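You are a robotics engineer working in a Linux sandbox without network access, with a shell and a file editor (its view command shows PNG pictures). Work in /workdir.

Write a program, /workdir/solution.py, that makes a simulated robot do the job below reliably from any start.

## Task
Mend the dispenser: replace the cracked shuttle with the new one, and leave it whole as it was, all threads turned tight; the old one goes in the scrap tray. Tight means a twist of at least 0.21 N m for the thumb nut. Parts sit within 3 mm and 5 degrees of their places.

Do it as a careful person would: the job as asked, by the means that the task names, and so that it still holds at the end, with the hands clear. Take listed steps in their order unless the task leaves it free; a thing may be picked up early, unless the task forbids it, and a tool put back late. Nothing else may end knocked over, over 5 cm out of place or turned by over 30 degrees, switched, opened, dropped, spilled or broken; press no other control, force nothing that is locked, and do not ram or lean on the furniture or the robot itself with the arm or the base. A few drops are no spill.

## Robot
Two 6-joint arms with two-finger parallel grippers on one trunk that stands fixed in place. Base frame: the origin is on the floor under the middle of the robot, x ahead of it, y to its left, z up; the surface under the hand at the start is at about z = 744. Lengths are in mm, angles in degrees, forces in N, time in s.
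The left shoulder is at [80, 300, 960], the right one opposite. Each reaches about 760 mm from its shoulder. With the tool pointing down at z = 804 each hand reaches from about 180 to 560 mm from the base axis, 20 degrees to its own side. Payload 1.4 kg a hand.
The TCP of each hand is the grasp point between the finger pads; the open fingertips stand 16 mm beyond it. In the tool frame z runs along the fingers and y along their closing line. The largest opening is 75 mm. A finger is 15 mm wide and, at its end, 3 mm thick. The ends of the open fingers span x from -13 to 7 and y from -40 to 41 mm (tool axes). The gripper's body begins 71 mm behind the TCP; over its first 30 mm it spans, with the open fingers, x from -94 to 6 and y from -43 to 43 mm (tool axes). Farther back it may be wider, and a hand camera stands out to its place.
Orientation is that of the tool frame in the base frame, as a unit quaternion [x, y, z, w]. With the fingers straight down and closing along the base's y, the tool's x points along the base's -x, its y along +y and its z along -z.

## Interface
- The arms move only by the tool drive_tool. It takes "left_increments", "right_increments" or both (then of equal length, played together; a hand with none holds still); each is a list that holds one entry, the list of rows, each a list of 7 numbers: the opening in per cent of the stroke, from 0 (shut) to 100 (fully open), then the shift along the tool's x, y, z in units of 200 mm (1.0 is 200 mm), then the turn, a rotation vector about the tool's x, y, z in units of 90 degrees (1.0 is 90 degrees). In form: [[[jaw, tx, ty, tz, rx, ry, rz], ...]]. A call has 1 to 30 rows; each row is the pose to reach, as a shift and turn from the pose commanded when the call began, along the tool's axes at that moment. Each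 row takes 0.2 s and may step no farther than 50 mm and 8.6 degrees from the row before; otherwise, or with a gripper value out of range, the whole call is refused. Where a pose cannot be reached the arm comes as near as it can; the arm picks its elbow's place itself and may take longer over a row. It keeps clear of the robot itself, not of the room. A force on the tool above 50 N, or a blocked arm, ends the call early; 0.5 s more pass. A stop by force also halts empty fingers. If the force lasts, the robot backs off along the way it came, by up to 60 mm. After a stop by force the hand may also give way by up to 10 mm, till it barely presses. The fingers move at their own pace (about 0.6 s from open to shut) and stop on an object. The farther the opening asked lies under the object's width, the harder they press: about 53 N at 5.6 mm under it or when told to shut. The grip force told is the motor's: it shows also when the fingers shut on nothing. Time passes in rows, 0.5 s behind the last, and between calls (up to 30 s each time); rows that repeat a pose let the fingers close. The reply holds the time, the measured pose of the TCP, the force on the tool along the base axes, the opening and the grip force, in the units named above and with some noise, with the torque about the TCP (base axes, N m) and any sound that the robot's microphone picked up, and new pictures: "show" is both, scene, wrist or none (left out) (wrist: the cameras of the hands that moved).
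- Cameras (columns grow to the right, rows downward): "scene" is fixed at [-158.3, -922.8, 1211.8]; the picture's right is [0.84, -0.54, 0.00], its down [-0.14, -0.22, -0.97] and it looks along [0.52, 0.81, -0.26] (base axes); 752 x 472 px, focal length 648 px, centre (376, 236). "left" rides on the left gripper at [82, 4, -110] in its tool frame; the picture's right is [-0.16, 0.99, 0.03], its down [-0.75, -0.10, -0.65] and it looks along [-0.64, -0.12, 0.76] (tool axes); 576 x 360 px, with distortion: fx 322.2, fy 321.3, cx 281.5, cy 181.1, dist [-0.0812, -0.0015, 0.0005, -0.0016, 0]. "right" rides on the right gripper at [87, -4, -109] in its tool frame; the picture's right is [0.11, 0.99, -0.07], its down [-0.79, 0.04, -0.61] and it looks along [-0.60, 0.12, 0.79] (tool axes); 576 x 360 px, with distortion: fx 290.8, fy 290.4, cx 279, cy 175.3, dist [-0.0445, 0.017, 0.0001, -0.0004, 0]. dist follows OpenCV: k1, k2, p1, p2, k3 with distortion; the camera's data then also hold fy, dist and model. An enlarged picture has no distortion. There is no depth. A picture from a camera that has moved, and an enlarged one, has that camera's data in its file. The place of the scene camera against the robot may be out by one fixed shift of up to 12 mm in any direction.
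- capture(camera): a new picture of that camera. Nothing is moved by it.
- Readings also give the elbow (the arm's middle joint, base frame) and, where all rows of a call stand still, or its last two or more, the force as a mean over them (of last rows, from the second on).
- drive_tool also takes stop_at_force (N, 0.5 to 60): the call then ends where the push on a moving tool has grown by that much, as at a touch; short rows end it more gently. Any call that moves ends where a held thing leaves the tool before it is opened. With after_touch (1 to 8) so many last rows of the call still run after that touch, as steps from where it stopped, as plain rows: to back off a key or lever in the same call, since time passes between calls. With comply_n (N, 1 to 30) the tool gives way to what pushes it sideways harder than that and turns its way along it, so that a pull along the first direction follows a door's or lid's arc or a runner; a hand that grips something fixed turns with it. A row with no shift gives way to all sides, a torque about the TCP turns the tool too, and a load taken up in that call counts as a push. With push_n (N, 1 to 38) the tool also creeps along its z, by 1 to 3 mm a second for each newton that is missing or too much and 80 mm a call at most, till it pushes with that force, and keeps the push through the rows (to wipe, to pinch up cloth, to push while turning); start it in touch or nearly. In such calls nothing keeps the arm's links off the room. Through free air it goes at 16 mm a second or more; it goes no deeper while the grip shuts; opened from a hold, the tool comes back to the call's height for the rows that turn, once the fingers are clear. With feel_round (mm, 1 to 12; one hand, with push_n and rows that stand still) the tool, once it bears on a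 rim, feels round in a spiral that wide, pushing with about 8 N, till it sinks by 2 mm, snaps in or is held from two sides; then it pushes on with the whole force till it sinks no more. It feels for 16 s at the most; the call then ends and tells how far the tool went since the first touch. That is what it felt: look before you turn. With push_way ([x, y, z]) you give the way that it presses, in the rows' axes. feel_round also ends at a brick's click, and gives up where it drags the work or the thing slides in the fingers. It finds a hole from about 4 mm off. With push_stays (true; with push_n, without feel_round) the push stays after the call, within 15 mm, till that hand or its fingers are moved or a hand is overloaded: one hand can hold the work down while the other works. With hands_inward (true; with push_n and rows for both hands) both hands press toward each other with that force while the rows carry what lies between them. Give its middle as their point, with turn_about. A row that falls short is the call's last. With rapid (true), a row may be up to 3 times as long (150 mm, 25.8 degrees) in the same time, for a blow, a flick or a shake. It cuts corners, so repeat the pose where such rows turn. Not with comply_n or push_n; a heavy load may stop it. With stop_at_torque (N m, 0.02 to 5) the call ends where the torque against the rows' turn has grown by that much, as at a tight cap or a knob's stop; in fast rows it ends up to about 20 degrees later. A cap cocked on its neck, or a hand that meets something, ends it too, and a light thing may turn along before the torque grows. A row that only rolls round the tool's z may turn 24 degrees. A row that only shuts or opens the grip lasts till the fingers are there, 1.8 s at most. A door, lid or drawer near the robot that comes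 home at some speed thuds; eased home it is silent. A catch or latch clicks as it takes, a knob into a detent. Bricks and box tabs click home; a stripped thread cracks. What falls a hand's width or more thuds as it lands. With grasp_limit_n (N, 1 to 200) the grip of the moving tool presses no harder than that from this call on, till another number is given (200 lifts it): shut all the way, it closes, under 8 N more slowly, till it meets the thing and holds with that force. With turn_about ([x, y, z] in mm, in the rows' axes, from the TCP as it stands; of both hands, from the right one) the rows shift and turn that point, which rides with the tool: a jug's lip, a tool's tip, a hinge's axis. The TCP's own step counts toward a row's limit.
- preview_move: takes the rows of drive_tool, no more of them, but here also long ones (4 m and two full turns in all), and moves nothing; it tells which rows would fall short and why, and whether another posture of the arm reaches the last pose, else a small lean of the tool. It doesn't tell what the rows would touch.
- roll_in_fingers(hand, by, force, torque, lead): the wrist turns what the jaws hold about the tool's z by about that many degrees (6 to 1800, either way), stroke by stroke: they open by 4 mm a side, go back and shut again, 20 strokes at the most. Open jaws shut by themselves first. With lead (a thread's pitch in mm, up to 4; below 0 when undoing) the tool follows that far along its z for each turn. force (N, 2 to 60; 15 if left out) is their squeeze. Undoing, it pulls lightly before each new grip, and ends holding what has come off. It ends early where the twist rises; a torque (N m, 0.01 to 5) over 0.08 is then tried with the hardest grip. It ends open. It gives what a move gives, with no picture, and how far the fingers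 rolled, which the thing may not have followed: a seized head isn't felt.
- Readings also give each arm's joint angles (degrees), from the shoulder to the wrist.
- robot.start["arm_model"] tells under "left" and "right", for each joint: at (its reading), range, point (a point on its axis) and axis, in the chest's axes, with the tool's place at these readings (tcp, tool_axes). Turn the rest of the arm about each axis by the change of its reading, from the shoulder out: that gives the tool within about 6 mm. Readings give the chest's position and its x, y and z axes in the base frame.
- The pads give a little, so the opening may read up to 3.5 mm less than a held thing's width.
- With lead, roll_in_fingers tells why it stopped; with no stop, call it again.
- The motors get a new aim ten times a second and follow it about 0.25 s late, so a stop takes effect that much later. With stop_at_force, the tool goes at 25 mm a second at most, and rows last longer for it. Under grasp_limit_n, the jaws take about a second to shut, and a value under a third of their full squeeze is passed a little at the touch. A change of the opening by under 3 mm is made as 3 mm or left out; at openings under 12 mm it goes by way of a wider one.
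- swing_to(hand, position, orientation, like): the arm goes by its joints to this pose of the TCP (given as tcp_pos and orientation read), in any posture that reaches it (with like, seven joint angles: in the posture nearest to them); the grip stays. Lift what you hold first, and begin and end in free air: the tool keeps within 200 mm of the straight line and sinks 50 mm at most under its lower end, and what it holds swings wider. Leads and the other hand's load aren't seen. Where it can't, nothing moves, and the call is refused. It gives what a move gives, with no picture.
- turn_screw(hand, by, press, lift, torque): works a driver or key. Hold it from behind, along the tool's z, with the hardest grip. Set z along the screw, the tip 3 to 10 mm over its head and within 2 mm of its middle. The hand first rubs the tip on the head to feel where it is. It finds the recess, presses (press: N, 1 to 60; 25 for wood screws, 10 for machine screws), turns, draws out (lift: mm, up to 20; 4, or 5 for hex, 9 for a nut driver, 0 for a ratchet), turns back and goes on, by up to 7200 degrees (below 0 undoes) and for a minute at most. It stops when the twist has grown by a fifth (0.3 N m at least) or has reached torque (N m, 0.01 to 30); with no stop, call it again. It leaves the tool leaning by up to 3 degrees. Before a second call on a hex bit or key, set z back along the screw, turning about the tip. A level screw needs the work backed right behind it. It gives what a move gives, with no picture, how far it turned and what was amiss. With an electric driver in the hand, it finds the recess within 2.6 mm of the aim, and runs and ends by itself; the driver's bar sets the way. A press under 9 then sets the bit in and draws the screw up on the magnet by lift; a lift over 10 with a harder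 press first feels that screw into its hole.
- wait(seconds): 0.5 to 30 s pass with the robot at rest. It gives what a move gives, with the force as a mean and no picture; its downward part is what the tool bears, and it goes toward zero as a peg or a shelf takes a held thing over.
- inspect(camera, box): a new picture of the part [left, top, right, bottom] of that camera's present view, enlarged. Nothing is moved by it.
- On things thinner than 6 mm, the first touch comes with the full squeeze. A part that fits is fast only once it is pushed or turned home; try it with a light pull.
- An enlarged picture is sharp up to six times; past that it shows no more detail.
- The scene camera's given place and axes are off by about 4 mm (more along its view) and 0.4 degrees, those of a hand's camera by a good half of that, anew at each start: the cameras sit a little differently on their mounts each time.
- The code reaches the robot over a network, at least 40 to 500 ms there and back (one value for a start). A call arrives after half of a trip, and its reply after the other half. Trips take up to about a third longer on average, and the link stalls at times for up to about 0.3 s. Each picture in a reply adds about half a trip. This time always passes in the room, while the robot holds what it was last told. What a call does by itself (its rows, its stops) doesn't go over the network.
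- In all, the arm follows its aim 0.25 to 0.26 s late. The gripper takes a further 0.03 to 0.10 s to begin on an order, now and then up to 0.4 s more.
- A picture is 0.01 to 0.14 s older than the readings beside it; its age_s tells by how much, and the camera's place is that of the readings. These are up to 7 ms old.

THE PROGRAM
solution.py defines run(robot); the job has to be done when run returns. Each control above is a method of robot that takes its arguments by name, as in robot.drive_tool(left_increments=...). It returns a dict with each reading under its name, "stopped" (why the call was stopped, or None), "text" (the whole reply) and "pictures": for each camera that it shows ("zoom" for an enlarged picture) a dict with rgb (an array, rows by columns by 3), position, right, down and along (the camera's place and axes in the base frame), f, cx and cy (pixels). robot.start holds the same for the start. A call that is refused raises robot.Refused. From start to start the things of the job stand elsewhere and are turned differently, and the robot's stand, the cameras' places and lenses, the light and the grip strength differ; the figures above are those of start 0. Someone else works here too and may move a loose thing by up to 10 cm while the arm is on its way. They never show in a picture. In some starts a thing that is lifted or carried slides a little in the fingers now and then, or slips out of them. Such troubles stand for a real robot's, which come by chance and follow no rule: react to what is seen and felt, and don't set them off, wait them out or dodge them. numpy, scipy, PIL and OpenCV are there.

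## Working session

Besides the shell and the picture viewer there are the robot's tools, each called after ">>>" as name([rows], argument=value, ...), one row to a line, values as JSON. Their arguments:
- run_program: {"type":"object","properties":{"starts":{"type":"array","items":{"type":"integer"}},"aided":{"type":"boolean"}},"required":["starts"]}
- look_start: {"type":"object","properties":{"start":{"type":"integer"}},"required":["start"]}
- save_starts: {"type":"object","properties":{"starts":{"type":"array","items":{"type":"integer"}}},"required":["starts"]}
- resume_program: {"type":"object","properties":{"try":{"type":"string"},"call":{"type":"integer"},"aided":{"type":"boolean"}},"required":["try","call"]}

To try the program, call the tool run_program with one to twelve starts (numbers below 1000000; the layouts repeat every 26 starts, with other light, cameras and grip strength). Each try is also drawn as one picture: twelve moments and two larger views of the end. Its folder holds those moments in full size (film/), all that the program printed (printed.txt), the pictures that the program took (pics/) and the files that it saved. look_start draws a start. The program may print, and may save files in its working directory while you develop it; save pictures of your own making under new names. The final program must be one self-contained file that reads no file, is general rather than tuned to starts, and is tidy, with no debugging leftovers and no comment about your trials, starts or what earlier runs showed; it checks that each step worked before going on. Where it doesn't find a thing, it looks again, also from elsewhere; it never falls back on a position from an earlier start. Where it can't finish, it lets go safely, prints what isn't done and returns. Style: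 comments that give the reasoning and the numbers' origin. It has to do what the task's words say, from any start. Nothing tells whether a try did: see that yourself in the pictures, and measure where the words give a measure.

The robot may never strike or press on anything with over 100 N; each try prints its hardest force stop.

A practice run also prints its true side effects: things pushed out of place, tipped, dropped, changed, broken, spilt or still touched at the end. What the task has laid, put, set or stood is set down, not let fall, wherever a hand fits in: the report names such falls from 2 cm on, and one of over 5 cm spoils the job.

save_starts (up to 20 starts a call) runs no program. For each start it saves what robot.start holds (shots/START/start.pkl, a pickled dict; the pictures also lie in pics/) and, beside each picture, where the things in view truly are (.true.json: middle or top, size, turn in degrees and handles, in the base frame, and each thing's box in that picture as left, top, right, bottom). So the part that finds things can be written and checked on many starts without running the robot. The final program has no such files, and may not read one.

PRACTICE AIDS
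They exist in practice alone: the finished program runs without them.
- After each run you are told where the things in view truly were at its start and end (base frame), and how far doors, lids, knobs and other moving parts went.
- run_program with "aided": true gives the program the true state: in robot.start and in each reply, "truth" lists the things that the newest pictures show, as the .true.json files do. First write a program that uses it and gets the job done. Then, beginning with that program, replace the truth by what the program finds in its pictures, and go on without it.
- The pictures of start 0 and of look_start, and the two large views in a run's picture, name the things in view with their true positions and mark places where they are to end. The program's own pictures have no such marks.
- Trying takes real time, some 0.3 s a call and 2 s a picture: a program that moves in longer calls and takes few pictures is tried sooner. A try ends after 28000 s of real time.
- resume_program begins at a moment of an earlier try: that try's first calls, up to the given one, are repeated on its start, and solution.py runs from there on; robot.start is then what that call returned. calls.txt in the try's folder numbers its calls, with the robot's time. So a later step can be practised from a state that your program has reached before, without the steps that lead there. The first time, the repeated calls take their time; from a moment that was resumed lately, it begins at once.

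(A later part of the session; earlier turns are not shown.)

```bash
cd /workdir && cat tools/home.py; python3 tools/home.py '032*' '034*'; grep -n "TROUBLE" runs/034*/log.txt
```

```text
import sys; sys.path.insert(0,'/workdir/tools')
from ck import *
def off(th,name):
    d={t['name']:t for t in th if 'centre' in t}
    if name not in d or 'dispenser base' not in d: return None
    b=d['dispenser base']; return (about(2,-b['yaw'])@(np.array(d[name]['centre'])-b['centre']))[1]
for d in sorted(sum([glob.glob('/workdir/runs/'+a) for a in sys.argv[1:]],[])):
    rec=pickle.load(open(d+'/rec.pkl','rb')); L=open(d+'/log.txt').read().split('\n')
    o=[off(x[2].get('truth',[]),'cracked shuttle') for x in rec[:100]]; o=[v for v in o if v is not None]
    ck=[int(l.split()[3]) for l in L if 'CHECKPOINT' in l]; n=ck[5 if len(ck)>8 else 4]
    w=[off(x[2].get('truth',[]),'shuttle') for x in rec[n-1:]]; w=np.array([v for v in w if v is not None])
    k=load(d+'/ck_0.pkl').size
    print(d[-12:],f'old {np.mean(o)/k:.1f} new first {w[:3].mean()-8.85*k:.1f} mid {w.mean()-8.85*k:.1f} last {w[-8:].mean()-8.85*k:.1f}','seen',[l.split()[1] for l in L if 'HOME' in l])
032_start141 old 8.3 new first -1.7 mid -2.3 last -2.0 seen ['-0.86']
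032_start142 old 8.6 new first -0.0 mid -0.0 last -0.0 seen ['1.57']
032_start143 old 8.1 new first -2.6 mid -2.6 last -2.6 seen ['-0.25']
032_start144 old 8.9 new first 1.0 mid 0.1 last 0.0 seen ['2.13']
032_start145 old 8.2 new first -2.0 mid -1.0 last -1.2 seen ['-0.21']
032_start146 old 8.4 new first 1.0 mid 0.5 last 0.4 seen ['2.27']
032_start147 old 8.8 new first -2.2 mid -2.2 last -2.2 seen ['0.37']
032_start148 old 8.9 new first 0.3 mid -0.3 last -0.2 seen ['1.72']
032_start149 old 8.5 new first -0.6 mid 0.3 last 0.5 seen ['1.49']
032_start150 old 8.6 new first 0.4 mid 0.2 last -0.2 seen ['1.4']
032_start151 old 8.5 new first -0.2 mid -0.1 last -0.2 seen ['2.25']
032_start152 old 8.6 new first -0.4 mid -1.1 last -1.4 seen ['-0.02']
034_start154 old 8.7 new first -0.2 mid 0.3 last 0.6 seen ['1.18']
034_start155 old 9.0 new first -2.4 mid -2.3 last -2.1 seen ['-2.34', '0.05']
034_start156 old 8.5 new first 0.1 mid 0.6 last 0.8 seen ['3.93']
034_start157 old 8.6 new first -0.4 mid -1.1 last -1.4 seen ['-0.77']
034_start158 old 8.1 new first 0.4 mid 0.3 last -0.4 seen ['2.93']
034_start160 old 8.9 new first 1.1 mid 0.2 last 0.1 seen ['1.75']
034_start166 old 8.5 new first -1.2 mid -1.2 last -1.2 seen ['-0.97']
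034_start179 old 8.5 new first -0.3 mid -0.3 last -0.3 seen ['-0.28']
034_start185 old 8.8 new first 0.7 mid -0.1 last -0.2 seen ['1.84']
034_start191 old 8.2 new first -0.6 mid 0.2 last 0.4 seen ['2.15']
034_start194 old 8.5 new first 0.3 mid 0.3 last -0.0 seen ['3.71']
034_start197 old 8.2 new first 0.1 mid 0.7 last 0.8 seen ['1.57']
runs/034_start155/log.txt:437:    TROUBLE scrapping the cracked shuttle the left arm can't reach [ 413. -220.  817.]
runs/034_start155/log.txt:686:    TROUBLE fitting the new shuttle the new shuttle isn't home
runs/034_start158/log.txt:665:    TROUBLE putting back the first nut the fingers have missed the thumb nut
runs/034_start158/log.txt:793:    TROUBLE tightening the nuts the fingers have missed the thumb nut
runs/034_start158/log.txt:813:    TROUBLE tightening the nuts the left arm can't reach [574. 153. 931.]
runs/034_start158/log.txt:887:    TROUBLE tightening the nuts the fingers have missed the thumb nut
runs/034_start158/log.txt:918:    TROUBLE tightening the nuts the fingers have missed the thumb nut
runs/034_start158/log.txt:953:    TROUBLE tightening the nuts the left arm can't reach [577. 154. 931.]
runs/034_start191/log.txt:128:    TROUBLE making room for the hands the dispenser isn't seen where it was
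runs/034_start191/log.txt:137:    TROUBLE taking off the first nut the dispenser has moved
```

```bash
cd /workdir && cat lib/g_scene.py
```

```text
# ---------------------------------------------------------------------------
# What the robot believes, and how it keeps that true by looking
# ---------------------------------------------------------------------------

# A shape that lies on its thing finds 0.65 to 0.95 of its edges; a stray fit finds under 0.45.
MATCH = 0.52


class Scene:
    def __init__(self, robot):
        self.link = Link(robot)
        self.arms = [Arm(self.link, side) for side in ("left", "right")]
        self.base = Thing("dispenser")
        self.hopper = Thing("hopper", self.base, np.eye(4))
        self.top = Thing("top plate", self.hopper, np.eye(4))
        self.nuts = [Thing("thumb nut", self.base, colour=BRASS) for _ in range(2)]
        self.old = Thing("cracked shuttle", self.base, colour=STRAW)
        self.new = Thing("new shuttle", colour=TEAL)
        self.tray = Thing("scrap tray")
        self.things = [self.base, self.hopper, self.top, *self.nuts, self.old, self.new, self.tray]
        self.table = 744.  # the robot's data give this to a centimetre; calibrate() measures it
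        self.size = self.place = self.tray_measures = None
        self.table_room = self.back_room = np.full(MAP.shape[:2], 100.)  # until the table is charted
        self.resize(1.)

    def resize(self, size):
        self.size, parts = size, Parts(size)
        self.base.body, self.hopper.body, self.top.body = parts.base, parts.guide, parts.top
        self.base.width, self.hopper.width = PEG_WIDTH * size, PLATE_WIDTH * size
        for nut, x in zip(self.nuts, (-ROD_X, ROD_X)):
            nut.body, nut.width, nut.local = parts.nut, NUT_WIDTH * size, shift(x * size, 0, NUT_SEAT * size)
        for shuttle in (self.old, self.new):
            shuttle.body, shuttle.width = parts.shuttle, SHUTTLE_WIDTH * size
        self.old.local = shift(z=CHANNEL_FLOOR * size)

    def at(self, x=0., y=0., z=0.):
        """The frame of a landmark on the dispenser."""
        return self.base.where() @ shift(x * self.size, y * self.size, z * self.size)

    def other(self, arm):
        return self.arms[arm is self.arms[0]]

    def mounted(self):
        return [t for t in self.things if t.carrier]

    def placed(self, *besides):
        return [t.placed() for t in self.things if t.known() and t not in besides]

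    def room(self, arm, *besides, alone=False):
        return Room(self, arm, besides, alone)

    # ---- going about ----

    def go(self, arm, goal, opening=None):
        """Travel through free air."""
        arm.leave()
        if norm((goal - arm.where())[:3, 3]) > 120:
            arm.residue, arm.trim = np.zeros(6), np.zeros(6)
        arm.opening = arm.opening if opening is None else opening
        arm.play(self.room(arm).path(goal, max(arm.opening, arm.width())))
        if norm((goal - arm.where())[:3, 3]) > 25:
            arm.relax()
            raise Trouble(f"something holds the {arm.side} arm up")

    def stand_by(self, arm):
        """Fold the arm, out of the other one's way and with the fingers over anything on the table."""
        heading = math.copysign(25, arm.linkage.root[1])
        spot = arm.linkage.root + 210 * about(2, heading)[:, 0]
        goal = hand_at((*spot[:2], self.table + 270), heading, 10)
        if norm((goal - arm.where())[:3, 3]) > 30:
            self.go(arm, goal)

    def face(self, arm, point, turn, tilt, distance):
        """Look between the open fingertips at a place, from as nearly that side and distance as the arm can."""
        room, azimuth, eye = self.room(arm), bearing(point - arm.linkage.root), arm.mount[:3, 3]
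        for part, farther, flatter in itertools.product((1, 0.75, 0.5, 0.25), (0, 50, 120), (0, 10, 20, 30)):
            R = hand_axes(azimuth + part * turn, tilt + flatter)
            goal = pose(R, point - R @ (eye + (TIP - eye) * (distance + farther) / norm(TIP - eye)))
            if (arm.slack(goal) > 6 and on_map(self.back_room, goal[:3, 3]) > 40
                    and room.clearances(arm.angles_for(goal), STROKE).min() > 28):
                self.go(arm, goal, STROKE)
                return True
        return False

    # ---- looking ----

    def picture(self, arm, *enlarged):
        view, other = arm.picture(*enlarged), self.other(arm)
        keep_view(view)  #DBG
        points, radii = other.balls(other.angles(), other.width())
        for pixel, radius, depth in zip(view.project(points), radii, apply(inv(view.camera), points)[:, 2]):
            if depth > 2 * radius:
                cv2.circle(view.clear, pixel.astype(int).tolist(), int((radius + 3) * view.focal[0] / depth), 0, -1)
        return view

    def overviews(self, arms):
        """Pictures of the table from high up, one place after another. The fingers hide another part in each."""
        for (x, y, heading), opening in zip([(300, 230, -25), (300, 230, 5), (370, 130, -45), (330, 130, -5),
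                                             (260, 330, -10), (300, 230, 35)], itertools.cycle((STROKE, 15))):
            for arm in arms:
                side = np.sign(arm.linkage.root[1])
                goals = [hand_at((x, side * y, self.table + 275), side * heading, tilt) for tilt in (5, 12, 20, 30)]
                self.go(arm, max(goals, key=lambda goal: min(arm.slack(goal), 3)), opening)
                yield arm, self.picture(arm)

    def spot_dispenser(self, view):
        frame = self.base.local
        self.base.local = np.eye(4)
        bodies = [t.placed() for t in self.things if t.known() and isinstance(t.carrier, Thing) or t is self.base]
        self.base.local = frame
        guesses = [upright((*middle, self.table), direction + turn)
                   for middle, direction, length, width in patches(view, view.coloured(RED), self.table + NUT_SEAT)
                   if 60 < length < 200 and 20 < width < 110 for turn in range(0, 360, 15)]
        if frame is not None:
            # The camera may be rolled by some degrees, and nearer or farther than it is read.
            middle = apply(frame, 80 * UP)
            ray = middle - view.camera[:3, 3]
            guesses += [nudged(frame, np.r_[farther * ray, roll * ray / norm(ray)], middle)
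                        for farther in (-0.05, 0, 0.05) for roll in (-6, -3, 0, 3, 6)]
        return find(view, bodies, guesses, (20, 20, 20, 4, 4, 10), [], reach=50)[1:]

    def crowded(self, thing, T):
        """Whether something else is in the way of a thing's lying flat on the table there."""
        dots = apply(T, thing.body.dots) * [1, 1, 0] + (self.table + 7) * UP
        return bool(self.room(self.arms[0], thing, alone=True).gaps(dots).min() < 3)

    def spot(self, view, thing):
        """Where a view shows a loose nut or shuttle, as find() tells it."""
        mask = view.coloured(thing.colour)
        if thing in self.nuts:
            mask &= ~view.cover([t.placed() for t in (*self.nuts, self.old) if t is not thing and t.known()], 2)
            levels = self.table + self.size * np.array([0, 9.8, GUIDE_SEAT, 74.6, NUT_SEAT])  # all it can lie on
            guesses = [shift(*middle, z) for z in levels for middle, _, length, _ in patches(view, mask, z + 12)
                       if 15 < length < 60 and on_map(self.table_room, middle) > 0
                       and (z == self.table or norm(middle - self.base.where()[:2, 3]) < 100)]
            doubt = (8, 8, 2, 1, 1, 0.01)
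        else:
            if thing is self.old:
                mask &= ~view.cover([t.placed() for t in (self.base, *self.nuts) if t.known()], 2)
            # A patch that a finger cuts short may be either end of the shuttle.
            places = [upright((*middle, self.table), direction + turn) @ shift(y=y)
                      for middle, direction, length, width in patches(view, mask, self.table + 15)
                      if 60 < length < 240 and 15 < width < 110 and on_map(self.table_room, middle) > -25
                      for turn in (-90, 90) for y in (0, -20, 20)]
            # Where it can't lie flat, it rests on the dispenser's foot or the tray's rim with an end or as a whole.
            guesses = [T @ pose(about(0, pitch), z * UP) @ lying(thing.body, roll) for T in places
                       for z, pitch in [(0, 0)] + [(12, -11), (12, 11), (20, 0)] * self.crowded(thing, T)
                       for roll in (0, 90, 180, -90)]
            doubt = (15, 15, 4, 1.5, 1.5, 10)
        if thing.known() and thing.carrier is None:
            guesses.append(thing.where())
        return find(view, [(thing.body, np.eye(4))], guesses, doubt, self.placed(thing), thing.colour)

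    def spot_tray(self, views):
        """A side may have been taken for the floor's edge beside it, so each is also tried farther in and out."""
        others = self.placed(self.tray)
        T, halves, match = find_tray(views, others, self.table)
        if match < 0.3:
            return None, 0., None
        best = fit_tray(views, T, halves, others, self.tray_measures)
        for axis, side, step in itertools.product(np.eye(2), (-1, 1), (-7, 7)):
            T, halves = best[0] @ shift(*side * step * axis), best[2][:2] + step * axis
            best = max(best, fit_tray(views, T, halves, others, self.tray_measures), key=lambda found: found[1])
        log('tray', match, halves, best[1], best[2], best[0][:3, 3], bearing(best[0][:3, 0]))  #DBG
        return best

    def how_it_lies(self, views, shuttle, T):
        """A shuttle's two ends and four faces look much alike, so all views vote on which is where.

        The right lie leads by 30 to 60 points in a good view; what was believed before counts for 20.
        """
        body, others = shuttle.body, self.placed(shuttle)

        def votes(P):
            fits = [search([view], [(body, np.eye(4))], P, (5, 5, 3, 1, 1, 2), others, reach=12)[0] for view in views]
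            points = [evidence([view], [(body, seen)], others) for view, seen in zip(views, fits)]
            believed = shuttle.known() and norm(offset(P, shuttle.where())[3:]) < 30
            return sum(points) + 20 * believed, fits[np.argmax(points)]

        place = T @ inv(lying(body, roll_of(T)))
        lies = [votes(P @ lying(body, roll)) for P in (place, place @ upright((0, 6.5 * self.size, 0), 180))
                for roll in (0, 90, 180, -90)]
        log('votes', np.round([v for v, _ in lies]))  #DBG
        best = max(lies, key=lambda lie: lie[0])[1]
        return T if norm(offset(T, best)[3:]) < 30 else best

    def note(self, thing, views):
        """Take a loose thing's place from the views. Returns whether they show it well enough."""
        if thing is self.tray:
            T, share, measures = self.spot_tray(views)
        else:
            _, T, share = max((self.spot(view, thing) for view in views), key=lambda found: found[0])
        log('note', thing.name, share, T if T is None else (T[:3, 3], bearing(T[:3, 0])))  #DBG
        if share < MATCH + 0.08:
            thing.last_seen = T if share > MATCH - 0.1 else thing.last_seen
            return False
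        if thing is self.tray:
            thing.body = tray_body(*measures)
        elif thing not in self.nuts:
            T = self.how_it_lies(views, thing, T)
        rest = lying(thing.body, roll_of(T))
        place = T @ inv(rest)
        leans = thing not in self.nuts and lean(place) > 5 and self.crowded(thing, T)
        thing.put(T if leans else upright(place[:3, 3], bearing(place[:3, 0])) @ rest)
        return True

    def seek(self, thing, earlier=()):
        """Look for a thing: where it was last, then all over the table, then with the scene camera.

        Earlier views that still hold may be given to go with the new ones.
        """
        arms = [arm for arm in self.arms if not any(t.carrier is arm for t in self.things)]

        def from_close_by():
            if thing.known():
                thing.lose()
            if thing.last_seen is None:
                return False
            point, thing.last_seen = thing.last_seen[:3, 3] * [1, 1, 0.5] + self.table / 2 * UP, None
            for arm in sorted(arms, key=lambda a: norm(point - a.linkage.root)):
                self.stand_by(self.other(arm))
                views = [self.picture(arm) for turn in (-55, 0, 55) if self.face(arm, point, turn, 0, 340)]
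                if views and self.note(thing, [*views, *earlier]):
                    return True
                self.stand_by(arm)
            return False

        def scene_view():
            yield None, View(self.link.call("capture", camera="scene")["pictures"]["scene"])

        if not from_close_by():
            for _, view in itertools.chain(self.overviews(arms), scene_view()):
                self.note(thing, [view])
                if from_close_by():
                    return
            raise Trouble(f"the {thing.name} is nowhere to be seen")

    def look(self, arm, *enlarged):
        """Take a picture, and an enlarged one if asked, and correct the hand's pose by the dispenser in them."""
        views = [self.picture(arm)] + ([self.picture(arm, *enlarged)] if enlarged else [])
        fixed = [self.base] + [self.hopper, self.top] * (self.hopper.carrier is self.base)
        place, tool = self.base.where(), arm.where()
        bodies, others = [(t.body, inv(place) @ t.where()) for t in fixed], self.placed(*fixed)
        T, share = search(views[:1], bodies, place, (5, 5, 5, 1, 1, 2), others, tool[:3, 3])
        if share < MATCH + 0.08:
            T, share = max((T, share), self.spot_dispenser(views[0]), key=lambda found: found[1])
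        if share < MATCH:
            overlay('lost', views[0], [(b, T @ P) for b, P in bodies]); log('look lost', share)  #DBG
            raise Trouble("the dispenser isn't seen where it was")
        if enlarged:
            T = fit(views, bodies, T, (1, 1, 1, 0.5, 0.5, 0.5), others, tool[:3, 3], (5, 3, 2))[0]
        # Small differences are the arm's; larger ones mean that the dispenser has moved.
        arm.residue = np.zeros(6)
        seen = arm.where() @ inv(tool) @ T
        now = upright((*apply(seen, 100 * UP)[:2], place[2, 3]), bearing(seen[:3, 0]))
        moved = np.linalg.norm(offset(place, now).reshape(2, 3), axis=1)
        if (moved > [5, 2]).any() and self.other(arm).way_out is None:
            self.base.put(now)
        arm.correct(self.base.where() @ inv(T) @ tool)
        for view in views:
            view.camera = arm.where() @ arm.mount
        log('look', arm.side, share, 'res', arm.residue, 'moved', moved)  #DBG
        if (np.linalg.norm(offset(place, T).reshape(2, 3), axis=1) > [20, 10]).any():
            raise Trouble("the dispenser has moved")
        return views

    def refine(self, views, thing, doubt, pivot=None, least=MATCH - 0.1):
        """Fit a thing near where it is believed to be, going by the last view first. Returns whether it is there.

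        A thing that may have swung about a pivot is tried at several angles about its most doubtful axis.
        """
        scale, place, found = views[-1].focal[0] / views[0].focal[0], thing.where(), []
        swing = np.r_[0, 0, 0, max(doubt[3:]) * place[:3, np.argmax(doubt[3:])]]
        for part in (0,) if pivot is None else (0, 0.8, -0.8, 1.6, -1.6):
            T, share = search(views[::-1], [(thing.body, np.eye(4))], place, doubt, self.placed(thing), pivot,
                              1 + int(3 * min(doubt[:2]) * scale), math.sqrt(scale),
                              nudged(place, part * swing, pivot))
            found.append((evidence(views, [(thing.body, T)], self.placed(thing)) * (1 - 0.06 * abs(part)), share, T))
        _, share, T = max(found, key=lambda entry: entry[0])
        log('refine', thing.name, share, offset(np.eye(4), inv(place) @ T))  #DBG
        overlay(thing.name[:3], views[-1], [(thing.body, T)], self.placed(thing))  #DBG
        if share > least:
            thing.put(T, thing.carrier)
        return share > least

    # ---- the first look round ----

    def calibrate(self, sightings):
        """Fit the joints' offsets and the dispenser's place and size to sightings of it.

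        A sighting is (share, arm, read angles, the dispenser's pose before the camera if it were of size 1).
        The offsets are a few degrees, the size within some percent, the table within a centimetre.
        Returns the worst miss, as a multiple of the usual one.
        """
        def misses(x):
            middle = shift(z=100)
            place, rows = upright(x[12:15], x[15]) @ middle, [x[:12] / 2.5, [(x[14] - 744) / 10, (x[16] - 1) / 0.05]]
            for _, arm, q, T in sightings:
                first = 6 * self.arms.index(arm)
                seen = arm.linkage.tool(q + x[first:first + 6]) @ arm.mount @ pose(T[:3, :3], x[16] * T[:3, 3])
                rows.append(offset(place, seen @ middle) / [1, 1, 1, 0.25, 0.25, 0.25] * 300 / norm(T[:3, 3]))
            return np.concatenate(rows)

        place = self.base.where()
        result = least_squares(misses, np.r_[np.zeros(12), place[:3, 3], bearing(place[:3, 0]), 1], x_scale="jac")
        for arm, offsets in zip(self.arms, result.x[:12].reshape(2, 6)):
            arm.offsets = offsets
        self.base.put(upright(result.x[12:15], result.x[15]))
        self.table = result.x[14]
        self.resize(result.x[16])
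        log('calib', result.x[:16], round(result.x[16] * 1000), 'worst', np.abs(result.fun).max())  #DBG
        return np.abs(result.fun).max()

    def survey(self):
        """Find the dispenser, measure it and the arms against each other, and find the other things."""
        for arm in self.arms:
            arm.relax()
            T = arm.where()
            if T[2, 3] < self.table + 240:
                arm.move(pose(T[:3, :3] @ about(1, -12), (*T[:2, 3], self.table + 250)), 30)
        self.base.local = self.new.local = self.tray.local = None
        overviews = ((arm, arm.angles(), arm.width(), view) for arm, view in self.overviews(self.arms))
        shots = list(itertools.islice(overviews, 4))
        for arm in self.arms:
            first = View(self.link.start["pictures"][arm.side]), self.link.start[arm.side + "_gripper_width"]
            arm.learn_mount([first] + [(view, width) for a, _, width, view in shots if a is arm])
        sightings = []

        def sight(arm, q, view):
            view.camera = arm.pose_at(q) @ arm.mount
            T, share = self.spot_dispenser(view)
            log('sight', arm.side, share)  #DBG
            if share > MATCH + 0.08:
                self.base.put(T)
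                T = inv(view.camera) @ T
                sightings.append((share, arm, q, pose(T[:3, :3], T[:3, 3] / self.size)))
                sightings.sort(key=lambda sighting: -sighting[0])
                # Where they disagree, the poorest is taken for a stray fit.
                while self.calibrate(sightings) > (8 if sightings[-1][0] > 0.7 else 4) and len(sightings) > 1:
                    sightings.pop()

        for arm, q, _, view in shots:
            sight(arm, q, view)
        while not sightings:
            shots.append(next(overviews, None))
            if shots[-1] is None:
                raise Trouble("the dispenser is nowhere to be seen")
            sight(*shots[-1][:2], shots[-1][3])
        for arm in self.arms[::-1]:
            self.stand_by(self.other(arm))
            for turn, tilt, distance in ((0, 5, 400), (-50, 15, 300), (0, 35, 300), (50, 15, 300), (0, 5, 270)):
                if self.face(arm, self.at(z=95)[:3, 3], turn, tilt, distance):
                    shots.append((arm, arm.angles(), arm.width(), self.picture(arm)))
                    sight(arm, arm.angles(), shots[-1][3])
            if sum(sighting[1] is arm for sighting in sightings) < 3:
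                raise Trouble(f"the {arm.side} camera doesn't show the dispenser well enough")
        views = [view for *_, view in shots]
        for arm, q, _, view in shots:
            view.camera = arm.pose_at(q) @ arm.mount
        self.kept = (sightings, [(a, q, w, View.__new__(View)) for a, q, w, v in shots]); [k[3].__dict__.update({a: b for a, b in v.__dict__.items() if a not in ('tone', 'edges')}) for k, v in zip(self.kept[1], views)]  #DBG
        if not self.note(self.new, views):
            self.seek(self.new)
        self.note(self.tray, views)
        self.seek(self.tray, views)
        self.tray_measures = self.tray.body.starts.max(0) - [1.5, 1.5, 0]
        self.place = self.base.where()
        self.table_room, self.back_room = chart_table(views, self.placed(), self.table)
```

```bash
cd /workdir && cat lib/h_handling.py; cat lib/b_shapes.py | sed -n 95,187p
```

```text
# ---------------------------------------------------------------------------
# Taking things, and setting them down
# ---------------------------------------------------------------------------

# Things travel this far over the table: clear of the tray's rim, and not far to fall if they slip.
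HOVER = 44 * UP
# The doubt in the pose of a shuttle that can only have slid along its channel.
IN_CHANNEL = (0.5, 4, 0.3, 0.3, 0.01, 0.3)


def nut_grasp(heading, tilt):
    """The pads' middle on the nut's axis, their tips 3 mm over what it sits on."""
    return hand_at(about(2, heading) @ [-3.5, 0, 3], heading, tilt)


def bar_grasps():
    """Ways to hold a shuttle by its sides, each with its merit: the nearer its middle, the better."""
    return [(1.5 - abs(y) / 50, hand_at((0, y - 5 * way, 5), 90 * way, tilt))
            for y, tilt, way in itertools.product((0, -25, 25), (12, 26, 37, 47), (1, -1))]


def cross_grasps(size):
    """Ways to hold a shuttle by the two faces of its knob, for when it lies across the arm."""
    return [(0.6, hand_at((-5 * way, KNOB * size, 18 * size), 90 - 90 * way, tilt))
            for tilt, way in itertools.product((12, 26, 42, 52), (1, -1))]


def from_the_front(grasp):
    """Whether the hand comes at the knob from in front, as it does at the dispenser. The knob then hides the rest."""
    return bool(grasp[1, 2] > 0.5 and grasp[1, 3] < -40)


def closing_axis(grasp):
    """Along which of a thing's axes the fingers close."""
    return np.argmax(np.abs(grasp[:3, 1]))


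class Handling(Scene):
    def see(self, arm, thing):
        """Look at a thing that lies under the open hand, and bring its place up to date."""
        if thing in (self.base, self.hopper):
            self.look(arm)
            return
        if thing.carrier is None:
            views = [self.picture(arm)]
            doubt = (8, 8, 4, 1, 1, 0.01 if thing in self.nuts else 6)
        else:
            views = self.look(arm)
            doubt = (5, 5, 0.2, 0.5, 0.5, 0.01) if thing in self.nuts else IN_CHANNEL
        # From the hover a loose thing is sought afresh, as someone may have moved it.
        near = thing.carrier is not None or arm.way_out is not None
        if not (near and self.refine(views, thing, doubt) or self.note(thing, views)
                or self.refine(views, thing, doubt, least=MATCH + 0.18)):
            thing.lose()
            raise Trouble(f"the {thing.name} isn't where it was")

    def take(self, arm, thing, grasp, spare, way_out=HOVER):
        """Grip a thing. grasp is the tool's pose in its frame; the fingers open by `spare` more than its width."""
        planned = thing.where()
        if thing in (self.old, self.new):
            thing.width = self.size * (SHUTTLE_WIDTH, KNOB_WIDTH, BAR_HEIGHT)[closing_axis(grasp)]

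        def goal():
            self.see(arm, thing)
            T = thing.where()
            T = pose(planned[:3, :3], T[:3, 3]) if thing in self.nuts else T
            if (np.linalg.norm(offset(planned, T).reshape(2, 3), axis=1) > [18, 12]).any():
                if thing.carrier is None and thing is not self.base:
                    thing.lose()
                raise Trouble(f"the {thing.name} lies otherwise than it seemed")
            return T @ grasp

        self.go(arm, shift(*way_out) @ planned @ grasp, min(thing.width + spare, STROKE))
        aim = goal()
        arm.move(shift(*0.8 * way_out) @ aim)
        arm.way_out = way_out
        arm.settle(shift(z=3) @ aim, 2.5)
        aim = goal()
        arm.glide(aim, tremor=0.7)
        miss = inv(aim) @ arm.where()
        arm.grip(0)
        if not arm.holds(thing.width):
            raise Trouble(f"the fingers shut to {arm.width():.0f} mm, which isn't the {thing.name}")
        # The pads centre what they hold and square it up.
        thing.carrier, thing.local = arm, inv(grasp @ pose(about(1, rotvec(miss)[1]), miss[:3, 3] * [1, 0, 1]))

    def feel_load(self, thing):
        if not thing.carrier.holds(thing.width):
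            raise Trouble(f"the {thing.name} has slipped out of the fingers")

    def see_load(self, views, thing):
        """Find how a thing lies in the fingers. Between flat pads it can only slide and pitch."""
        self.feel_load(thing)
        doubts = ((1, 3, 3, 6, 0.7, 0.01 if thing in self.nuts else 0.7), (3, 1, 3, 3, 6, 0.7), (3, 3, 1, 0.7, 0.7, 6))
        pads = apply(thing.carrier.where(), PADS)
        return self.refine(views, thing, doubts[closing_axis(inv(thing.local))], pads)

    def set_down(self, thing, spot, spare, way_out=HOVER, early=10.):
        """Lower a held thing from over a spot until it rests, and let go. It may come to rest so many mm early."""
        arm = thing.carrier
        goal = spot @ inv(thing.local)
        self.feel_load(thing)
        if thing not in self.nuts:
            arm.settle(shift(*0.8 * way_out) @ goal, 2.5)
        arm.way_out = way_out
        # In short stages, since a hand that is held up creeps forward and drags along what it rests on.
        for height in np.arange(-4, (arm.where() - goal)[2, 3] - 5, 10)[::-1]:
            if arm.glide(shift(z=height) @ goal, 5, tremor=0.6)[2] < -5:
                break
        self.feel_load(thing)
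        log('RESTS', (arm.where() - goal)[2, 3])  #DBG
        if (arm.where() - goal)[2, 3] > early:
            raise Trouble(f"the {thing.name} meets something on its way down")
        T = thing.where()
        arm.release(thing.width + spare)
        thing.put(upright((*T[:2, 3], apply(spot, thing.body.starts)[:, 2].min()), bearing(T[:3, 0])))
        arm.leave()

    def ease(self, room, T):
        """The merit of coming down round a shuttle; less if the hand gets near what stands at the back."""
        opening = SHUTTLE_WIDTH * self.size + 26
        merit = room.merit([T, shift(*HOVER) @ T], opening)
        if merit > 0.3:
            points, radii = room.arm.balls(room.arm.angles_for(T), opening)
            merit = min(merit, max(0.3, (on_map(self.back_room, points) - radii).min() / 30))
        return merit

    def free_spots(self, thing):
        """Poses in which a thing could lie on bare table, each with its merit."""
        room, dice = self.room(self.arms[0], thing), np.random.default_rng(0)
        for cell in dice.permutation(MAP[(self.table_room > 40) & (MAP[..., 0] < 650) & (abs(MAP[..., 1]) < 400)]):
            spot = upright((*cell, self.table), dice.uniform(0, 360))
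            dots = apply(spot, thing.body.dots)
            merit = min(on_map(self.table_room, dots).min() / 35, room.gaps(dots).min() / 30)
            if merit > 0.6:
                yield merit, spot

    def lay_aside(self, thing, tip=0.):
        """Lay a held thing on the table, tipped toward upright if asked. How it then lies has to be seen afresh."""
        arm, grasp, roll = thing.carrier, inv(thing.local), roll_of(thing.where())
        self.stand_by(self.other(arm))
        room, lie = self.room(arm, thing), lying(thing.body, roll - math.copysign(tip, roll))
        options = [(min(merit, self.ease(room, spot @ lie @ grasp), 1) - norm((spot - thing.where())[:3, 3]) / 1000, spot)
                   for merit, spot in itertools.islice(self.free_spots(thing), 1000)]
        merit, spot = max(options, key=lambda option: option[0], default=(0, None))
        if merit <= 0:
            raise Trouble(f"there is no place to lay the {thing.name}")
        goal = spot @ lie @ grasp
        self.go(arm, shift(*HOVER) @ goal)
        spare, way_out = (12, -goal[:3, :3] @ HOVER) if tip else (26, HOVER)
        self.set_down(thing, spot @ lie, spare, way_out, math.inf)
        thing.lose()

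    def plan(self, thing, holds, use):
        """The best hold to begin with, and where to lay the thing for another hold (None if that one will do).

        Holds are (merit, arm, grasp); use(arm, grasp) is their merit for what comes next. Merits are
        multiplied like chances, and each laying down costs a fifth.
        """
        def chances(merits):
            return np.sqrt(np.clip(merits, 0, 1.2) / 1.2)

        rooms = {arm: self.room(arm, thing, alone=True) for arm in self.arms}
        if thing.carrier in self.arms:
            first, holds = np.r_[1, np.zeros(len(holds))], [(1.5, thing.carrier, inv(thing.local))] + holds
        else:
            first = chances([min(merit, self.ease(rooms[arm], thing.where() @ grasp)) for merit, arm, grasp in holds])
        worth, spots = chances([use(arm, grasp) for _, arm, grasp in holds]), [None] * len(holds)
        if (first * worth).max() <= 0.7 * worth.max():
            free = list(itertools.islice(self.free_spots(thing), 300))
            table = chances([[min(free_merit, merit, self.ease(rooms[arm], spot @ grasp)) for merit, arm, grasp in holds]
                             for free_merit, spot in free]).reshape(-1, len(holds))
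            for _, (row, (_, spot)) in itertools.product(range(3), zip(table, free)):
                through = row * (row * worth).max() * (0.8 - norm((spot - thing.where())[:3, 3]) / 4000)
                for better in np.flatnonzero(through > worth):
                    worth[better], spots[better] = through[better], spot
        best = np.argmax(first * worth)
        if first[best] * worth[best] < 0.1:
            raise Trouble(f"no arm can take the {thing.name} as it is needed")
        log('PLAN', (first * worth).max(), holds[best][1].side, 'tilt', 180 - lean(holds[best][2]), holds[best][2][:3, 3], None if spots[best] is None else (spots[best][:3, 3], bearing(spots[best][:3, 0])))  #DBG
        return *holds[best][1:], spots[best]

    def bring(self, shuttle, use, more_grasps=()):
        """Get a shuttle into a hand so that it can be used, and return that arm."""
        for _ in range(8):
            if not shuttle.known():
                self.seek(shuttle)
            roll = roll_of(shuttle.where())
            grasps = bar_grasps() if roll else [*more_grasps, *bar_grasps(), *cross_grasps(self.size)]
            holds = [(merit, arm, spun(shuttle.body, -roll) @ grasp) for arm in self.arms for merit, grasp in grasps]
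            arm, grasp, spot = self.plan(shuttle, holds, (lambda *_: 1.5) if roll else use)
            self.stand_by(self.other(arm))
            if shuttle.carrier is not arm:
                self.take(arm, shuttle, grasp, 26)
                arm.leave()
                if not from_the_front(grasp):
                    self.see_load([self.picture(arm)], shuttle)
            if roll:
                self.lay_aside(shuttle, 52)  # it topples onto its next face from 40 degrees on
            elif spot is None:
                return arm
            else:
                self.go(arm, shift(*HOVER) @ spot @ inv(shuttle.local))
                self.set_down(shuttle, spot, 26, HOVER, math.inf)
        raise Trouble(f"the {shuttle.name} doesn't come to lie as it is needed")
class Parts:
    """The dispenser's parts. The figures are the product's proportions, measured in enlarged pictures
    and stated for a plate length of 126 mm; `size` is this specimen's multiple of that.

    Dispenser frame: origin on the table under the hopper, x along the plates, y away from the bead cup.
    A nut's origin is the middle of its underside, a shuttle's the point of its underside that
    belongs under the hopper.
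    """

    def __init__(self, size):
        self.size = size
        rods = [Prism(disc(2.9, x), 66.5, 163.6) for x in (-50, 50)]
        plate = rect(-63, 63, -26, 26, 5.4)
        self.base = Body([Prism(rect(-66.7, 66.7, -86.8, 75.6), 3.5, 9.8),
                          Prism(rect(-29.7, 29.7, -78.4, -26), 9.8, 21.7),
                          Prism(rect(-27.4, 27.4, -76, -27), 9.8, 21.7, hole=True),
                          Prism(rect(-62.8, 62.8, -25.9, 72), 9.8, 49.6),
                          Prism(rect(-62.8, -16.9, -25.9, 72), 49.6, 66.5, seam=False),
                          Prism(rect(16.9, 62.8, -25.9, 72), 49.6, 66.5, seam=False)] + rods, size)
        self.guide = Body([Prism(plate, 66.6, 74.6)], size)
        self.top = Body([Prism(plate, 144.9, 152.6), Prism(disc(8.8), 152.6, 170.1),
                         Prism(disc(24.5), 74.6, 144.9)], size)
        self.nut = Body([Prism(disc(8), 0, 4), Prism(disc(12.5), 4, 15),
                         Prism(disc(3.6), 0, 15, hole=True)], size)
        self.shuttle = Body([Prism(rect(-16, 16, -46, 66), 0, 15.8),
                             Prism(rect(-15.6, 15.6, -59.5, -46.2), 0.3, 29.4),
                             Prism(rect(-15.9, 15.9, 58.2, 66), 15.8, 27.5, seam=False),
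                             Prism(disc(6), 0, 15.8, hole=True)], size)


# Landmarks in the same frames and at the same size.
ROD_X, ROD_TOP, NUT_SEAT, GUIDE_SEAT = 50., 164., 152.6, 66.6
CHANNEL_FLOOR, MOUTH = 50., -26.
NOSE, NOSE_HEIGHT, KNOB = 66., 19., -52.8
NUT_WIDTH, PLATE_WIDTH, PEG_WIDTH = 25., 52., 17.6  # the peg stands in the middle of the top plate
SHUTTLE_WIDTH, KNOB_WIDTH, BAR_HEIGHT = 32., 13.3, 15.8
TRAY_RIM, TRAY_FLOOR = 30., 4.


def spun(body, angle):
    """A shuttle rolled about the long axis of its bar."""
    middle = shift(z=BAR_HEIGHT / 2 * body.size)
    return middle @ pose(about(1, angle)) @ inv(middle)


def lying(body, angle):
    """A body's pose on the plane z = 0, rolled by an angle. A fallen shuttle may lie on its side or back."""
    return shift(z=-apply(spun(body, angle), body.starts)[:, 2].min()) @ spun(body, angle)


def roll_of(T):
    """How far a thing is rolled about its y, to the nearest quarter turn."""
    return wrap(90 * round(bearing((T[2, 2], -T[2, 0])) / 90))


def tray_body(half_width, half_length, height):
    """Four walls, 3 mm thick."""
    w, n = half_width, half_length
    walls = [rect(x - 1.5, x + 1.5, -n, n) for x in (-w, w)] + [rect(-w, w, y - 1.5, y + 1.5) for y in (-n, n)]
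    return Body([Prism(wall, 0, height) for wall in walls] + [Prism(rect(-w, w, -n, n), 0, 1.)])


class Thing:
    """A body, and where it is believed to be: on a carrier (a thing or a hand), on the table, or unknown."""

    def __init__(self, name, carrier=None, local=None, colour=None):
        self.name, self.carrier, self.local, self.colour = name, carrier, local, colour
        self.body, self.width, self.last_seen = None, None, None

    def known(self):
        return self.local is not None and (not isinstance(self.carrier, Thing) or self.carrier.known())

    def where(self):
        return self.local if self.carrier is None else self.carrier.where() @ self.local

    def put(self, T, carrier=None):
        self.carrier, self.local = carrier, T if carrier is None else inv(carrier.where()) @ T

    @contextlib.contextmanager
    def supposed(self, T):
        """For planning: believe for a while that the thing is at T."""
        believed = self.carrier, self.local
        self.put(T)
        try:
            yield
        finally:
            self.carrier, self.local = believed

    def lose(self):
        self.last_seen, self.carrier, self.local = self.where(), None, None

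    def placed(self):
        return self.body, self.where()
```

```bash
cd /workdir && for r in 032_start141 032_start143 032_start147 034_start155 034_start157 032_start144 034_start156; do echo == $r; grep -n -B9 "HOME" runs/$r/log.txt | cut -c1-170 | tail -10; done
```

```text
== 032_start141
652-      glide miss [ 1.22 -0.14  0.6  -0.   -0.38 -0.16]
653-    SLIDE 88.0 0 1.2
654-    #291 drive L 10r rapid=True t637.0 p[453.6,196.8,811.3] F[-0.6,0.3,-0.2] M[0.02,0.3,0.02] w32.8 g59.2 
655-      glide miss [-0.29  0.36 -0.11  0.03 -0.23 -0.15]
656-    #292 drive L 2r rapid=True t638.1 p[453.5,196.6,811.3] F[-0.5,0.5,0.4] M[0.02,0.05,0.03] w51.7 g0.0 
657-    #293 drive L 3r rapid=True t639.3 p[446.7,198.7,845.7] F[2.0,-1.0,-2.2] M[-0.07,-0.13,0.01] w51.7 g0.2 
658-    #294 cap left
659-    look left 0.85 res [ 0.05  2.41 -0.47 -0.05  0.55  0.49] moved [2.96 0.49]
660-    refine new shuttle 0.87 [ 0.23 -0.82 -0.04  0.22  0.    0.08]
661:    HOME -0.86
== 032_start143
739-      glide miss [ 1.58  1.83  0.33  0.29 -0.41  0.24]
740-    SLIDE 88.0 0 2.39
741-    #334 drive R 10r rapid=True t718.6 p[431.8,14.1,829.9] F[-0.5,-0.6,-0.6] M[-0.18,0.15,0.02] w31.6 g54.0 
742-      glide miss [ 0.8  -1.46 -0.12  0.11  0.05 -0.32]
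743-    #335 drive R 2r rapid=True t719.8 p[429.3,16.0,828.9] F[1.2,0.7,-0.2] M[-0.03,-0.02,0.02] w50.4 g0.1 
744-    #336 drive R 3r rapid=True t721.0 p[424.1,9.1,861.9] F[3.3,2.8,-2.4] M[0.09,-0.06,-0.05] w50.4 g0.0 
745-    #337 cap right
746-    look right 0.85 res [ 0.87  1.62 -0.7  -0.31  0.32  0.16] moved [1.85 0.16]
747-    refine new shuttle 0.91 [ 0.53 -0.11 -0.12  0.41  0.    0.22]
748:    HOME -0.25
== 032_start147
644-      glide miss [ 1.78 -1.49  1.54 -0.25 -0.56 -0.03]
645-    SLIDE 88.0 0 2.12
646-    #282 drive L 10r rapid=True t687.5 p[378.2,89.5,813.6] F[-2.0,0.8,-0.7] M[-0.01,0.14,-0.06] w33.5 g56.0 
647-      glide miss [-0.89 -0.78  1.06 -0.13 -0.37 -0.25]
648-    #283 drive L 2r rapid=True t688.8 p[378.1,92.1,812.7] F[2.0,-1.8,-1.7] M[0.03,-0.03,0.04] w52.6 g0.1 
649-    #284 drive L 3r rapid=True t690.2 p[370.3,93.5,847.8] F[2.7,-1.5,-1.7] M[-0.1,0.0,-0.04] w52.6 g0.0 
650-    #285 cap left
651-    look left 0.8 res [ 2.02  0.99 -0.99 -0.09  0.98 -0.58] moved [1.68 0.59]
652-    refine new shuttle 0.93 [ 0.33  0.47 -0.2   0.2   0.    0.13]
653:    HOME 0.37
== 034_start155
709-      glide miss [-0.58  0.11  0.58  0.06  0.1  -0.11]
710-    SLIDE 88.0 0 0.58
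711-    #319 drive L 10r rapid=True t808.5 p[440.8,165.1,810.4] F[0.2,0.2,-1.4] M[-0.02,0.12,-0.01] w31.4 g59.9 
712-      glide miss [-1.57  1.43 -0.89  0.16  0.34  0.04]
713-    #320 drive L 2r rapid=True t810.0 p[440.0,164.9,809.5] F[-0.2,0.4,-0.2] M[0.0,0.04,0.01] w49.3 g0.0 
714-    #321 drive L 3r rapid=True t811.4 p[429.9,168.2,841.7] F[2.7,-1.2,-0.2] M[0.0,0.02,-0.01] w49.3 g0.0 
715-    #322 cap left
716-    look left 0.82 res [ 0.1   1.88  0.08  0.17  0.96 -0.2 ] moved [1.68 0.2 ]
717-    refine new shuttle 0.87 [-0.63  0.09 -0.09  0.12 -0.   -0.22]
718:    HOME 0.05
== 034_start157
640-      glide miss [ 2.38 -1.31  1.23 -0.22 -0.57 -0.21]
641-    SLIDE 88.0 0 2.48
642-    #286 drive L 10r rapid=True t680.0 p[454.2,149.5,814.2] F[-0.7,-0.6,-1.0] M[0.04,0.19,-0.03] w29.9 g59.4 
643-      glide miss [ 0.04 -1.35  0.4  -0.08  0.07 -0.18]
644-    #287 drive L 2r rapid=True t681.3 p[453.9,149.5,813.8] F[-0.5,0.3,-0.6] M[-0.03,-0.01,-0.01] w47.9 g0.0 
645-    #288 drive L 3r rapid=True t682.6 p[446.2,151.6,848.0] F[2.7,-1.0,-1.4] M[-0.04,-0.01,-0.03] w47.9 g0.1 
646-    #289 cap left
647-    look left 0.77 res [ 3.    1.86 -1.51  0.82  0.45 -0.7 ] moved [3.1  0.69]
648-    refine new shuttle 0.7 [ 0.01 -0.55 -0.04  0.17 -0.    0.02]
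649:    HOME -0.77
== 032_start144
632-      glide miss [ 0.17 -0.65  0.53  0.1   0.09 -0.  ]
633-    SLIDE 88.0 1.2 0.66
634-    #280 drive L 7r rapid=True t726.1 p[449.2,293.7,819.6] F[0.0,1.4,-1.9] M[0.14,0.03,0.02] w32.2 g52.0 
635-      glide miss [ 0.65  2.57  0.49  0.34 -0.09  0.14]
636-    #281 drive L 2r rapid=True t727.6 p[449.2,294.8,819.4] F[0.5,-0.1,-0.4] M[0.03,-0.03,0.0] w50.2 g0.2 
637-    #282 drive L 3r rapid=True t729.1 p[446.6,305.4,849.6] F[-1.5,-1.9,-2.2] M[0.01,-0.04,0.03] w50.2 g0.0 
638-    #283 cap left
639-    look left 0.85 res [ 2.67 -0.99 -1.49 -0.05 -0.05 -0.35] moved [2.52 0.35]
640-    refine new shuttle 0.85 [ 0.04  2.27 -0.23  0.34  0.   -0.06]
641:    HOME 2.13
== 034_start156
578-      glide miss [-0.28  1.39 -0.1  -0.07 -0.12 -0.16]
579-    SLIDE 88.0 0 0.78
580-    #256 drive R 10r rapid=True t583.8 p[484.8,164.2,815.7] F[-0.7,0.9,-0.5] M[0.01,0.08,0.09] w32.4 g52.7 
581-      glide miss [ 0.03  0.4  -0.89 -0.04 -0.11 -0.25]
582-    #257 drive R 2r rapid=True t585.1 p[484.4,164.2,816.1] F[-0.7,-1.3,0.4] M[-0.04,0.0,0.06] w50.5 g0.0 
583-    #258 drive R 3r rapid=True t586.3 p[480.3,159.2,852.9] F[4.6,6.1,-1.0] M[0.07,-0.07,0.02] w50.5 g0.1 
584-    #259 cap right
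585-    look right 0.81 res [ 0.07 -0.05  0.91  0.2   0.28 -0.  ] moved [7.32 0.44]
586-    refine new shuttle 0.96 [-0.49  4.63 -0.38  0.72  0.   -0.2 ]
587:    HOME 3.93
```

```bash
cd /workdir && grep -n "NUTHAND" runs/034_start158/log.txt; sed -n 640,668p runs/034_start158/log.txt | cut -c1-190; echo ...; sed -n 772,816p runs/034_start158/log.txt | cut -c1-190
```

```text
103:    NUTHAND left 33 -70.14 39.86
215:    NUTHAND left 33 -94.68 45.32
586:    NUTHAND left 33 -70.14 39.86
668:    NUTHAND left 41 -80.14 49.86
690:    NUTHAND left 33 -94.68 45.32
766:    NUTHAND left 41 -75.14 49.86
767:    NUTHAND left 33 -94.68 45.32
796:    NUTHAND left 33 -75.09 44.91
797:    NUTHAND left 25 -94.67 45.33
814:    NUTHAND left 33 -70.28 39.72
815:    NUTHAND left 25 -89.77 40.23
890:    NUTHAND left 33 -75.28 44.72
891:    NUTHAND left 25 -94.77 40.23
921:    NUTHAND left 33 -75.0 45.0
922:    NUTHAND left 25 -94.62 40.38
954:    NUTHAND left 41 -75.1 44.9
955:    NUTHAND left 25 -89.53 40.47
    #286 drive L 16r rapid=True t724.8 p[565.0,185.0,910.7] F[-10.7,0.6,0.1] M[-0.2,0.09,0.09] w21.7 g58.7 
      twist 0.14
    #287 cap left
    #288 ins left
    look left 0.91 res [ 2.6   1.3  -1.65 -0.18  0.34  0.36] moved [2.62 0.36]
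    refine thumb nut 0.98 [-0.14  0.24  0.78  0.53 -0.48 -0.  ]
    RISE 3.37
    #289 drive L 16r rapid=True t730.5 p[564.0,186.2,911.0] F[-11.8,1.4,0.1] M[-0.14,-0.05,0.09] w21.7 g58.5 
      twist 0.16
    #290 drive L 16r rapid=True t734.9 p[563.1,186.5,912.8] F[-9.6,0.9,-0.3] M[-0.12,0.06,0.07] w21.7 g58.1 
      twist 0.13
    #291 drive L 16r rapid=True t739.4 p[563.5,186.2,912.7] F[-10.6,1.1,-0.1] M[-0.12,0.06,0.12] w21.3 g58.3 
      twist 0.18
    #292 drive L 16r rapid=True t743.8 p[563.5,186.7,910.5] F[1.3,0.0,-0.4] M[-0.09,0.38,0.1] w21.7 g58.2 
      twist 0.09
    #293 drive L 16r rapid=True t748.2 p[563.1,186.4,911.5] F[-9.5,0.9,0.0] M[-0.1,0.1,0.09] w21.7 g58.1 
      twist 0.15
    #294 drive L 16r rapid=True t752.6 p[563.6,186.3,909.6] F[-9.1,0.2,0.4] M[-0.17,0.28,0.11] w21.3 g58.5 
      twist 0.17
    #295 cap left
    #296 ins left
    look left 0.88 res [ 3.69  1.34 -2.33 -0.18  0.49  0.45] moved [3.59 0.45]
    refine thumb nut 0.96 [-0.3   0.27  0.13  0.31 -0.6   0.  ]
    RISE 1.73
    #297 drive L 14r rapid=True t758.1 p[554.0,182.3,904.3] F[-14.1,-0.7,-2.1] M[0.0,-0.07,0.02] w0.0 g40.1 
    TROUBLE putting back the first nut the fingers have missed the thumb nut
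    #298 drive L 2r rapid=True t759.5 p[537.0,173.0,907.7] F[-4.4,-0.9,0.7] M[-0.03,-0.13,-0.01] w39.5 g0.0 
    #299 drive L 3r rapid=True t760.9 p[536.0,171.1,938.4] F[-12.9,1.4,-3.4] M[-0.07,-0.07,-0.03] w39.9 g0.1 
    NUTHAND left 41 -80.14 49.86
...
    refine thumb nut 0.96 [ 0.09  0.27 -0.09 -0.28  0.26 -0.  ]
    RISE 0.61
    #348 drive L 1r rapid=True t897.7 p[503.1,111.8,929.9] F[4.2,-2.4,1.1] M[-0.02,0.04,-0.02] w40.7 g0.0 
    #349 drive L 8r rapid=True t900.2 p[504.8,112.7,908.8] F[-0.3,0.3,0.5] M[0.0,-0.01,-0.02] w40.7 g0.1 
      glide miss [-0.98  0.14 -0.27  0.13  0.18  0.2 ]
    #350 drive L 4r rapid=True t902.0 p[505.4,112.7,908.3] F[6.4,-5.0,5.6] M[0.08,0.08,0.04] w21.7 g58.1 
      twist 0.09
    #351 drive L 28r stop_at_torque=0.1 t910.1 p[507.9,119.2,910.1] F[-7.2,1.6,2.0] M[-0.07,0.2,0.04] w21.7 g58.3 
    WRING False 138.86 0.1
    #352 drive L 2r rapid=True t911.5 p[507.8,118.4,910.3] F[-1.3,0.3,-0.3] M[-0.01,0.03,0.01] w40.7 g0.1 
    #353 drive L 3r rapid=True t912.9 p[507.6,116.8,940.6] F[7.5,0.2,0.8] M[0.0,-0.03,-0.05] w40.7 g0.0 
    path 4 0.89 [ 20.94 729.14  20.   596.96] 0.79 0
    #354 drive L 20r rapid=True t917.8 p[559.9,178.0,935.7] F[-12.0,4.8,-3.2] M[-0.02,-0.14,0.05] w40.7 g0.1 
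    #355 cap left
    look left 0.86 res [ 1.44  0.74 -4.04 -0.47  0.91  0.  ] moved [6.71 0.09]
    refine thumb nut 0.77 [ 0.04  0.34  0.15 -0.35  0.31 -0.  ]
    RISE 0.85
    #356 drive L 1r rapid=True t919.6 p[555.2,180.2,929.0] F[12.2,-6.0,2.6] M[-0.04,0.07,-0.01] w40.7 g0.0 
    #357 drive L 8r rapid=True t922.0 p[554.9,180.1,909.1] F[1.2,-0.2,0.6] M[-0.05,0.07,-0.02] w40.7 g0.1 
      glide miss [-0.05  0.35 -1.55  0.13  0.11 -0.06]
    #358 drive L 4r rapid=True t923.8 p[556.0,173.2,911.4] F[6.7,-4.9,7.9] M[0.01,-0.01,0.03] w0.0 g38.7 
    TROUBLE tightening the nuts the fingers have missed the thumb nut
    #359 drive L 2r rapid=True t925.2 p[556.2,172.1,909.5] F[6.7,-3.9,1.7] M[0.02,0.06,-0.01] w39.9 g0.0 
    #360 drive L 2r rapid=True t926.5 p[555.4,171.5,940.2] F[-13.2,5.5,-3.9] M[-0.02,-0.13,0.05] w39.9 g0.0 
    NUTHAND left 33 -75.09 44.91
    NUTHAND left 25 -94.67 45.33
    path 4 1.0 [ 21.37 583.65  19.68 522.47] 0.27 0
    #361 drive L 6r rapid=True t928.7 p[498.2,115.5,942.2] F[1.0,1.0,0.0] M[0.04,-0.05,-0.02] w39.9 g0.1 
    #362 cap left
    look left 0.89 res [ 0.15  0.13 -3.56 -0.08  0.09  0.  ] moved [5.48 0.22]
    refine thumb nut 0.95 [-0.01 -0.27 -0.58  0.39  0.12 -0.  ]
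    RISE 0.03
    #363 drive L 1r rapid=True t930.5 p[505.0,111.2,935.1] F[-6.8,3.7,-2.2] M[0.03,-0.05,0.03] w39.9 g0.0 
    #364 drive L 8r rapid=True t932.9 p[503.1,111.9,909.2] F[2.1,-1.2,0.8] M[0.0,0.05,-0.03] w39.9 g0.0 
      glide miss [-0.11  0.41  0.48  0.06  0.08  0.01]
    #365 drive L 4r rapid=True t934.8 p[502.7,112.1,906.8] F[8.1,-4.8,6.2] M[0.04,0.22,0.06] w21.7 g58.5 
      twist 0.11
    #366 drive L 28r stop_at_torque=0.1 t944.4 p[505.2,119.9,908.2] F[-9.2,2.2,2.0] M[-0.06,-0.53,0.05] w21.7 g58.7 
    WRING False 139.82 0.1
    #367 drive L 2r rapid=True t945.8 p[505.2,119.9,908.6] F[-1.0,-0.7,-0.5] M[-0.02,0.01,0.03] w40.7 g0.1 
    #368 drive L 3r rapid=True t947.4 p[516.0,115.2,940.7] F[-13.1,2.8,-3.7] M[-0.03,-0.03,0.02] w40.7 g0.1 
    TROUBLE tightening the nuts the left arm can't reach [574. 153. 931.]
    NUTHAND left 33 -70.28 39.72
    NUTHAND left 25 -89.77 40.23
    path 4 0.9 [ 16.78 761.93  19.93 523.12] 0.5 0
```

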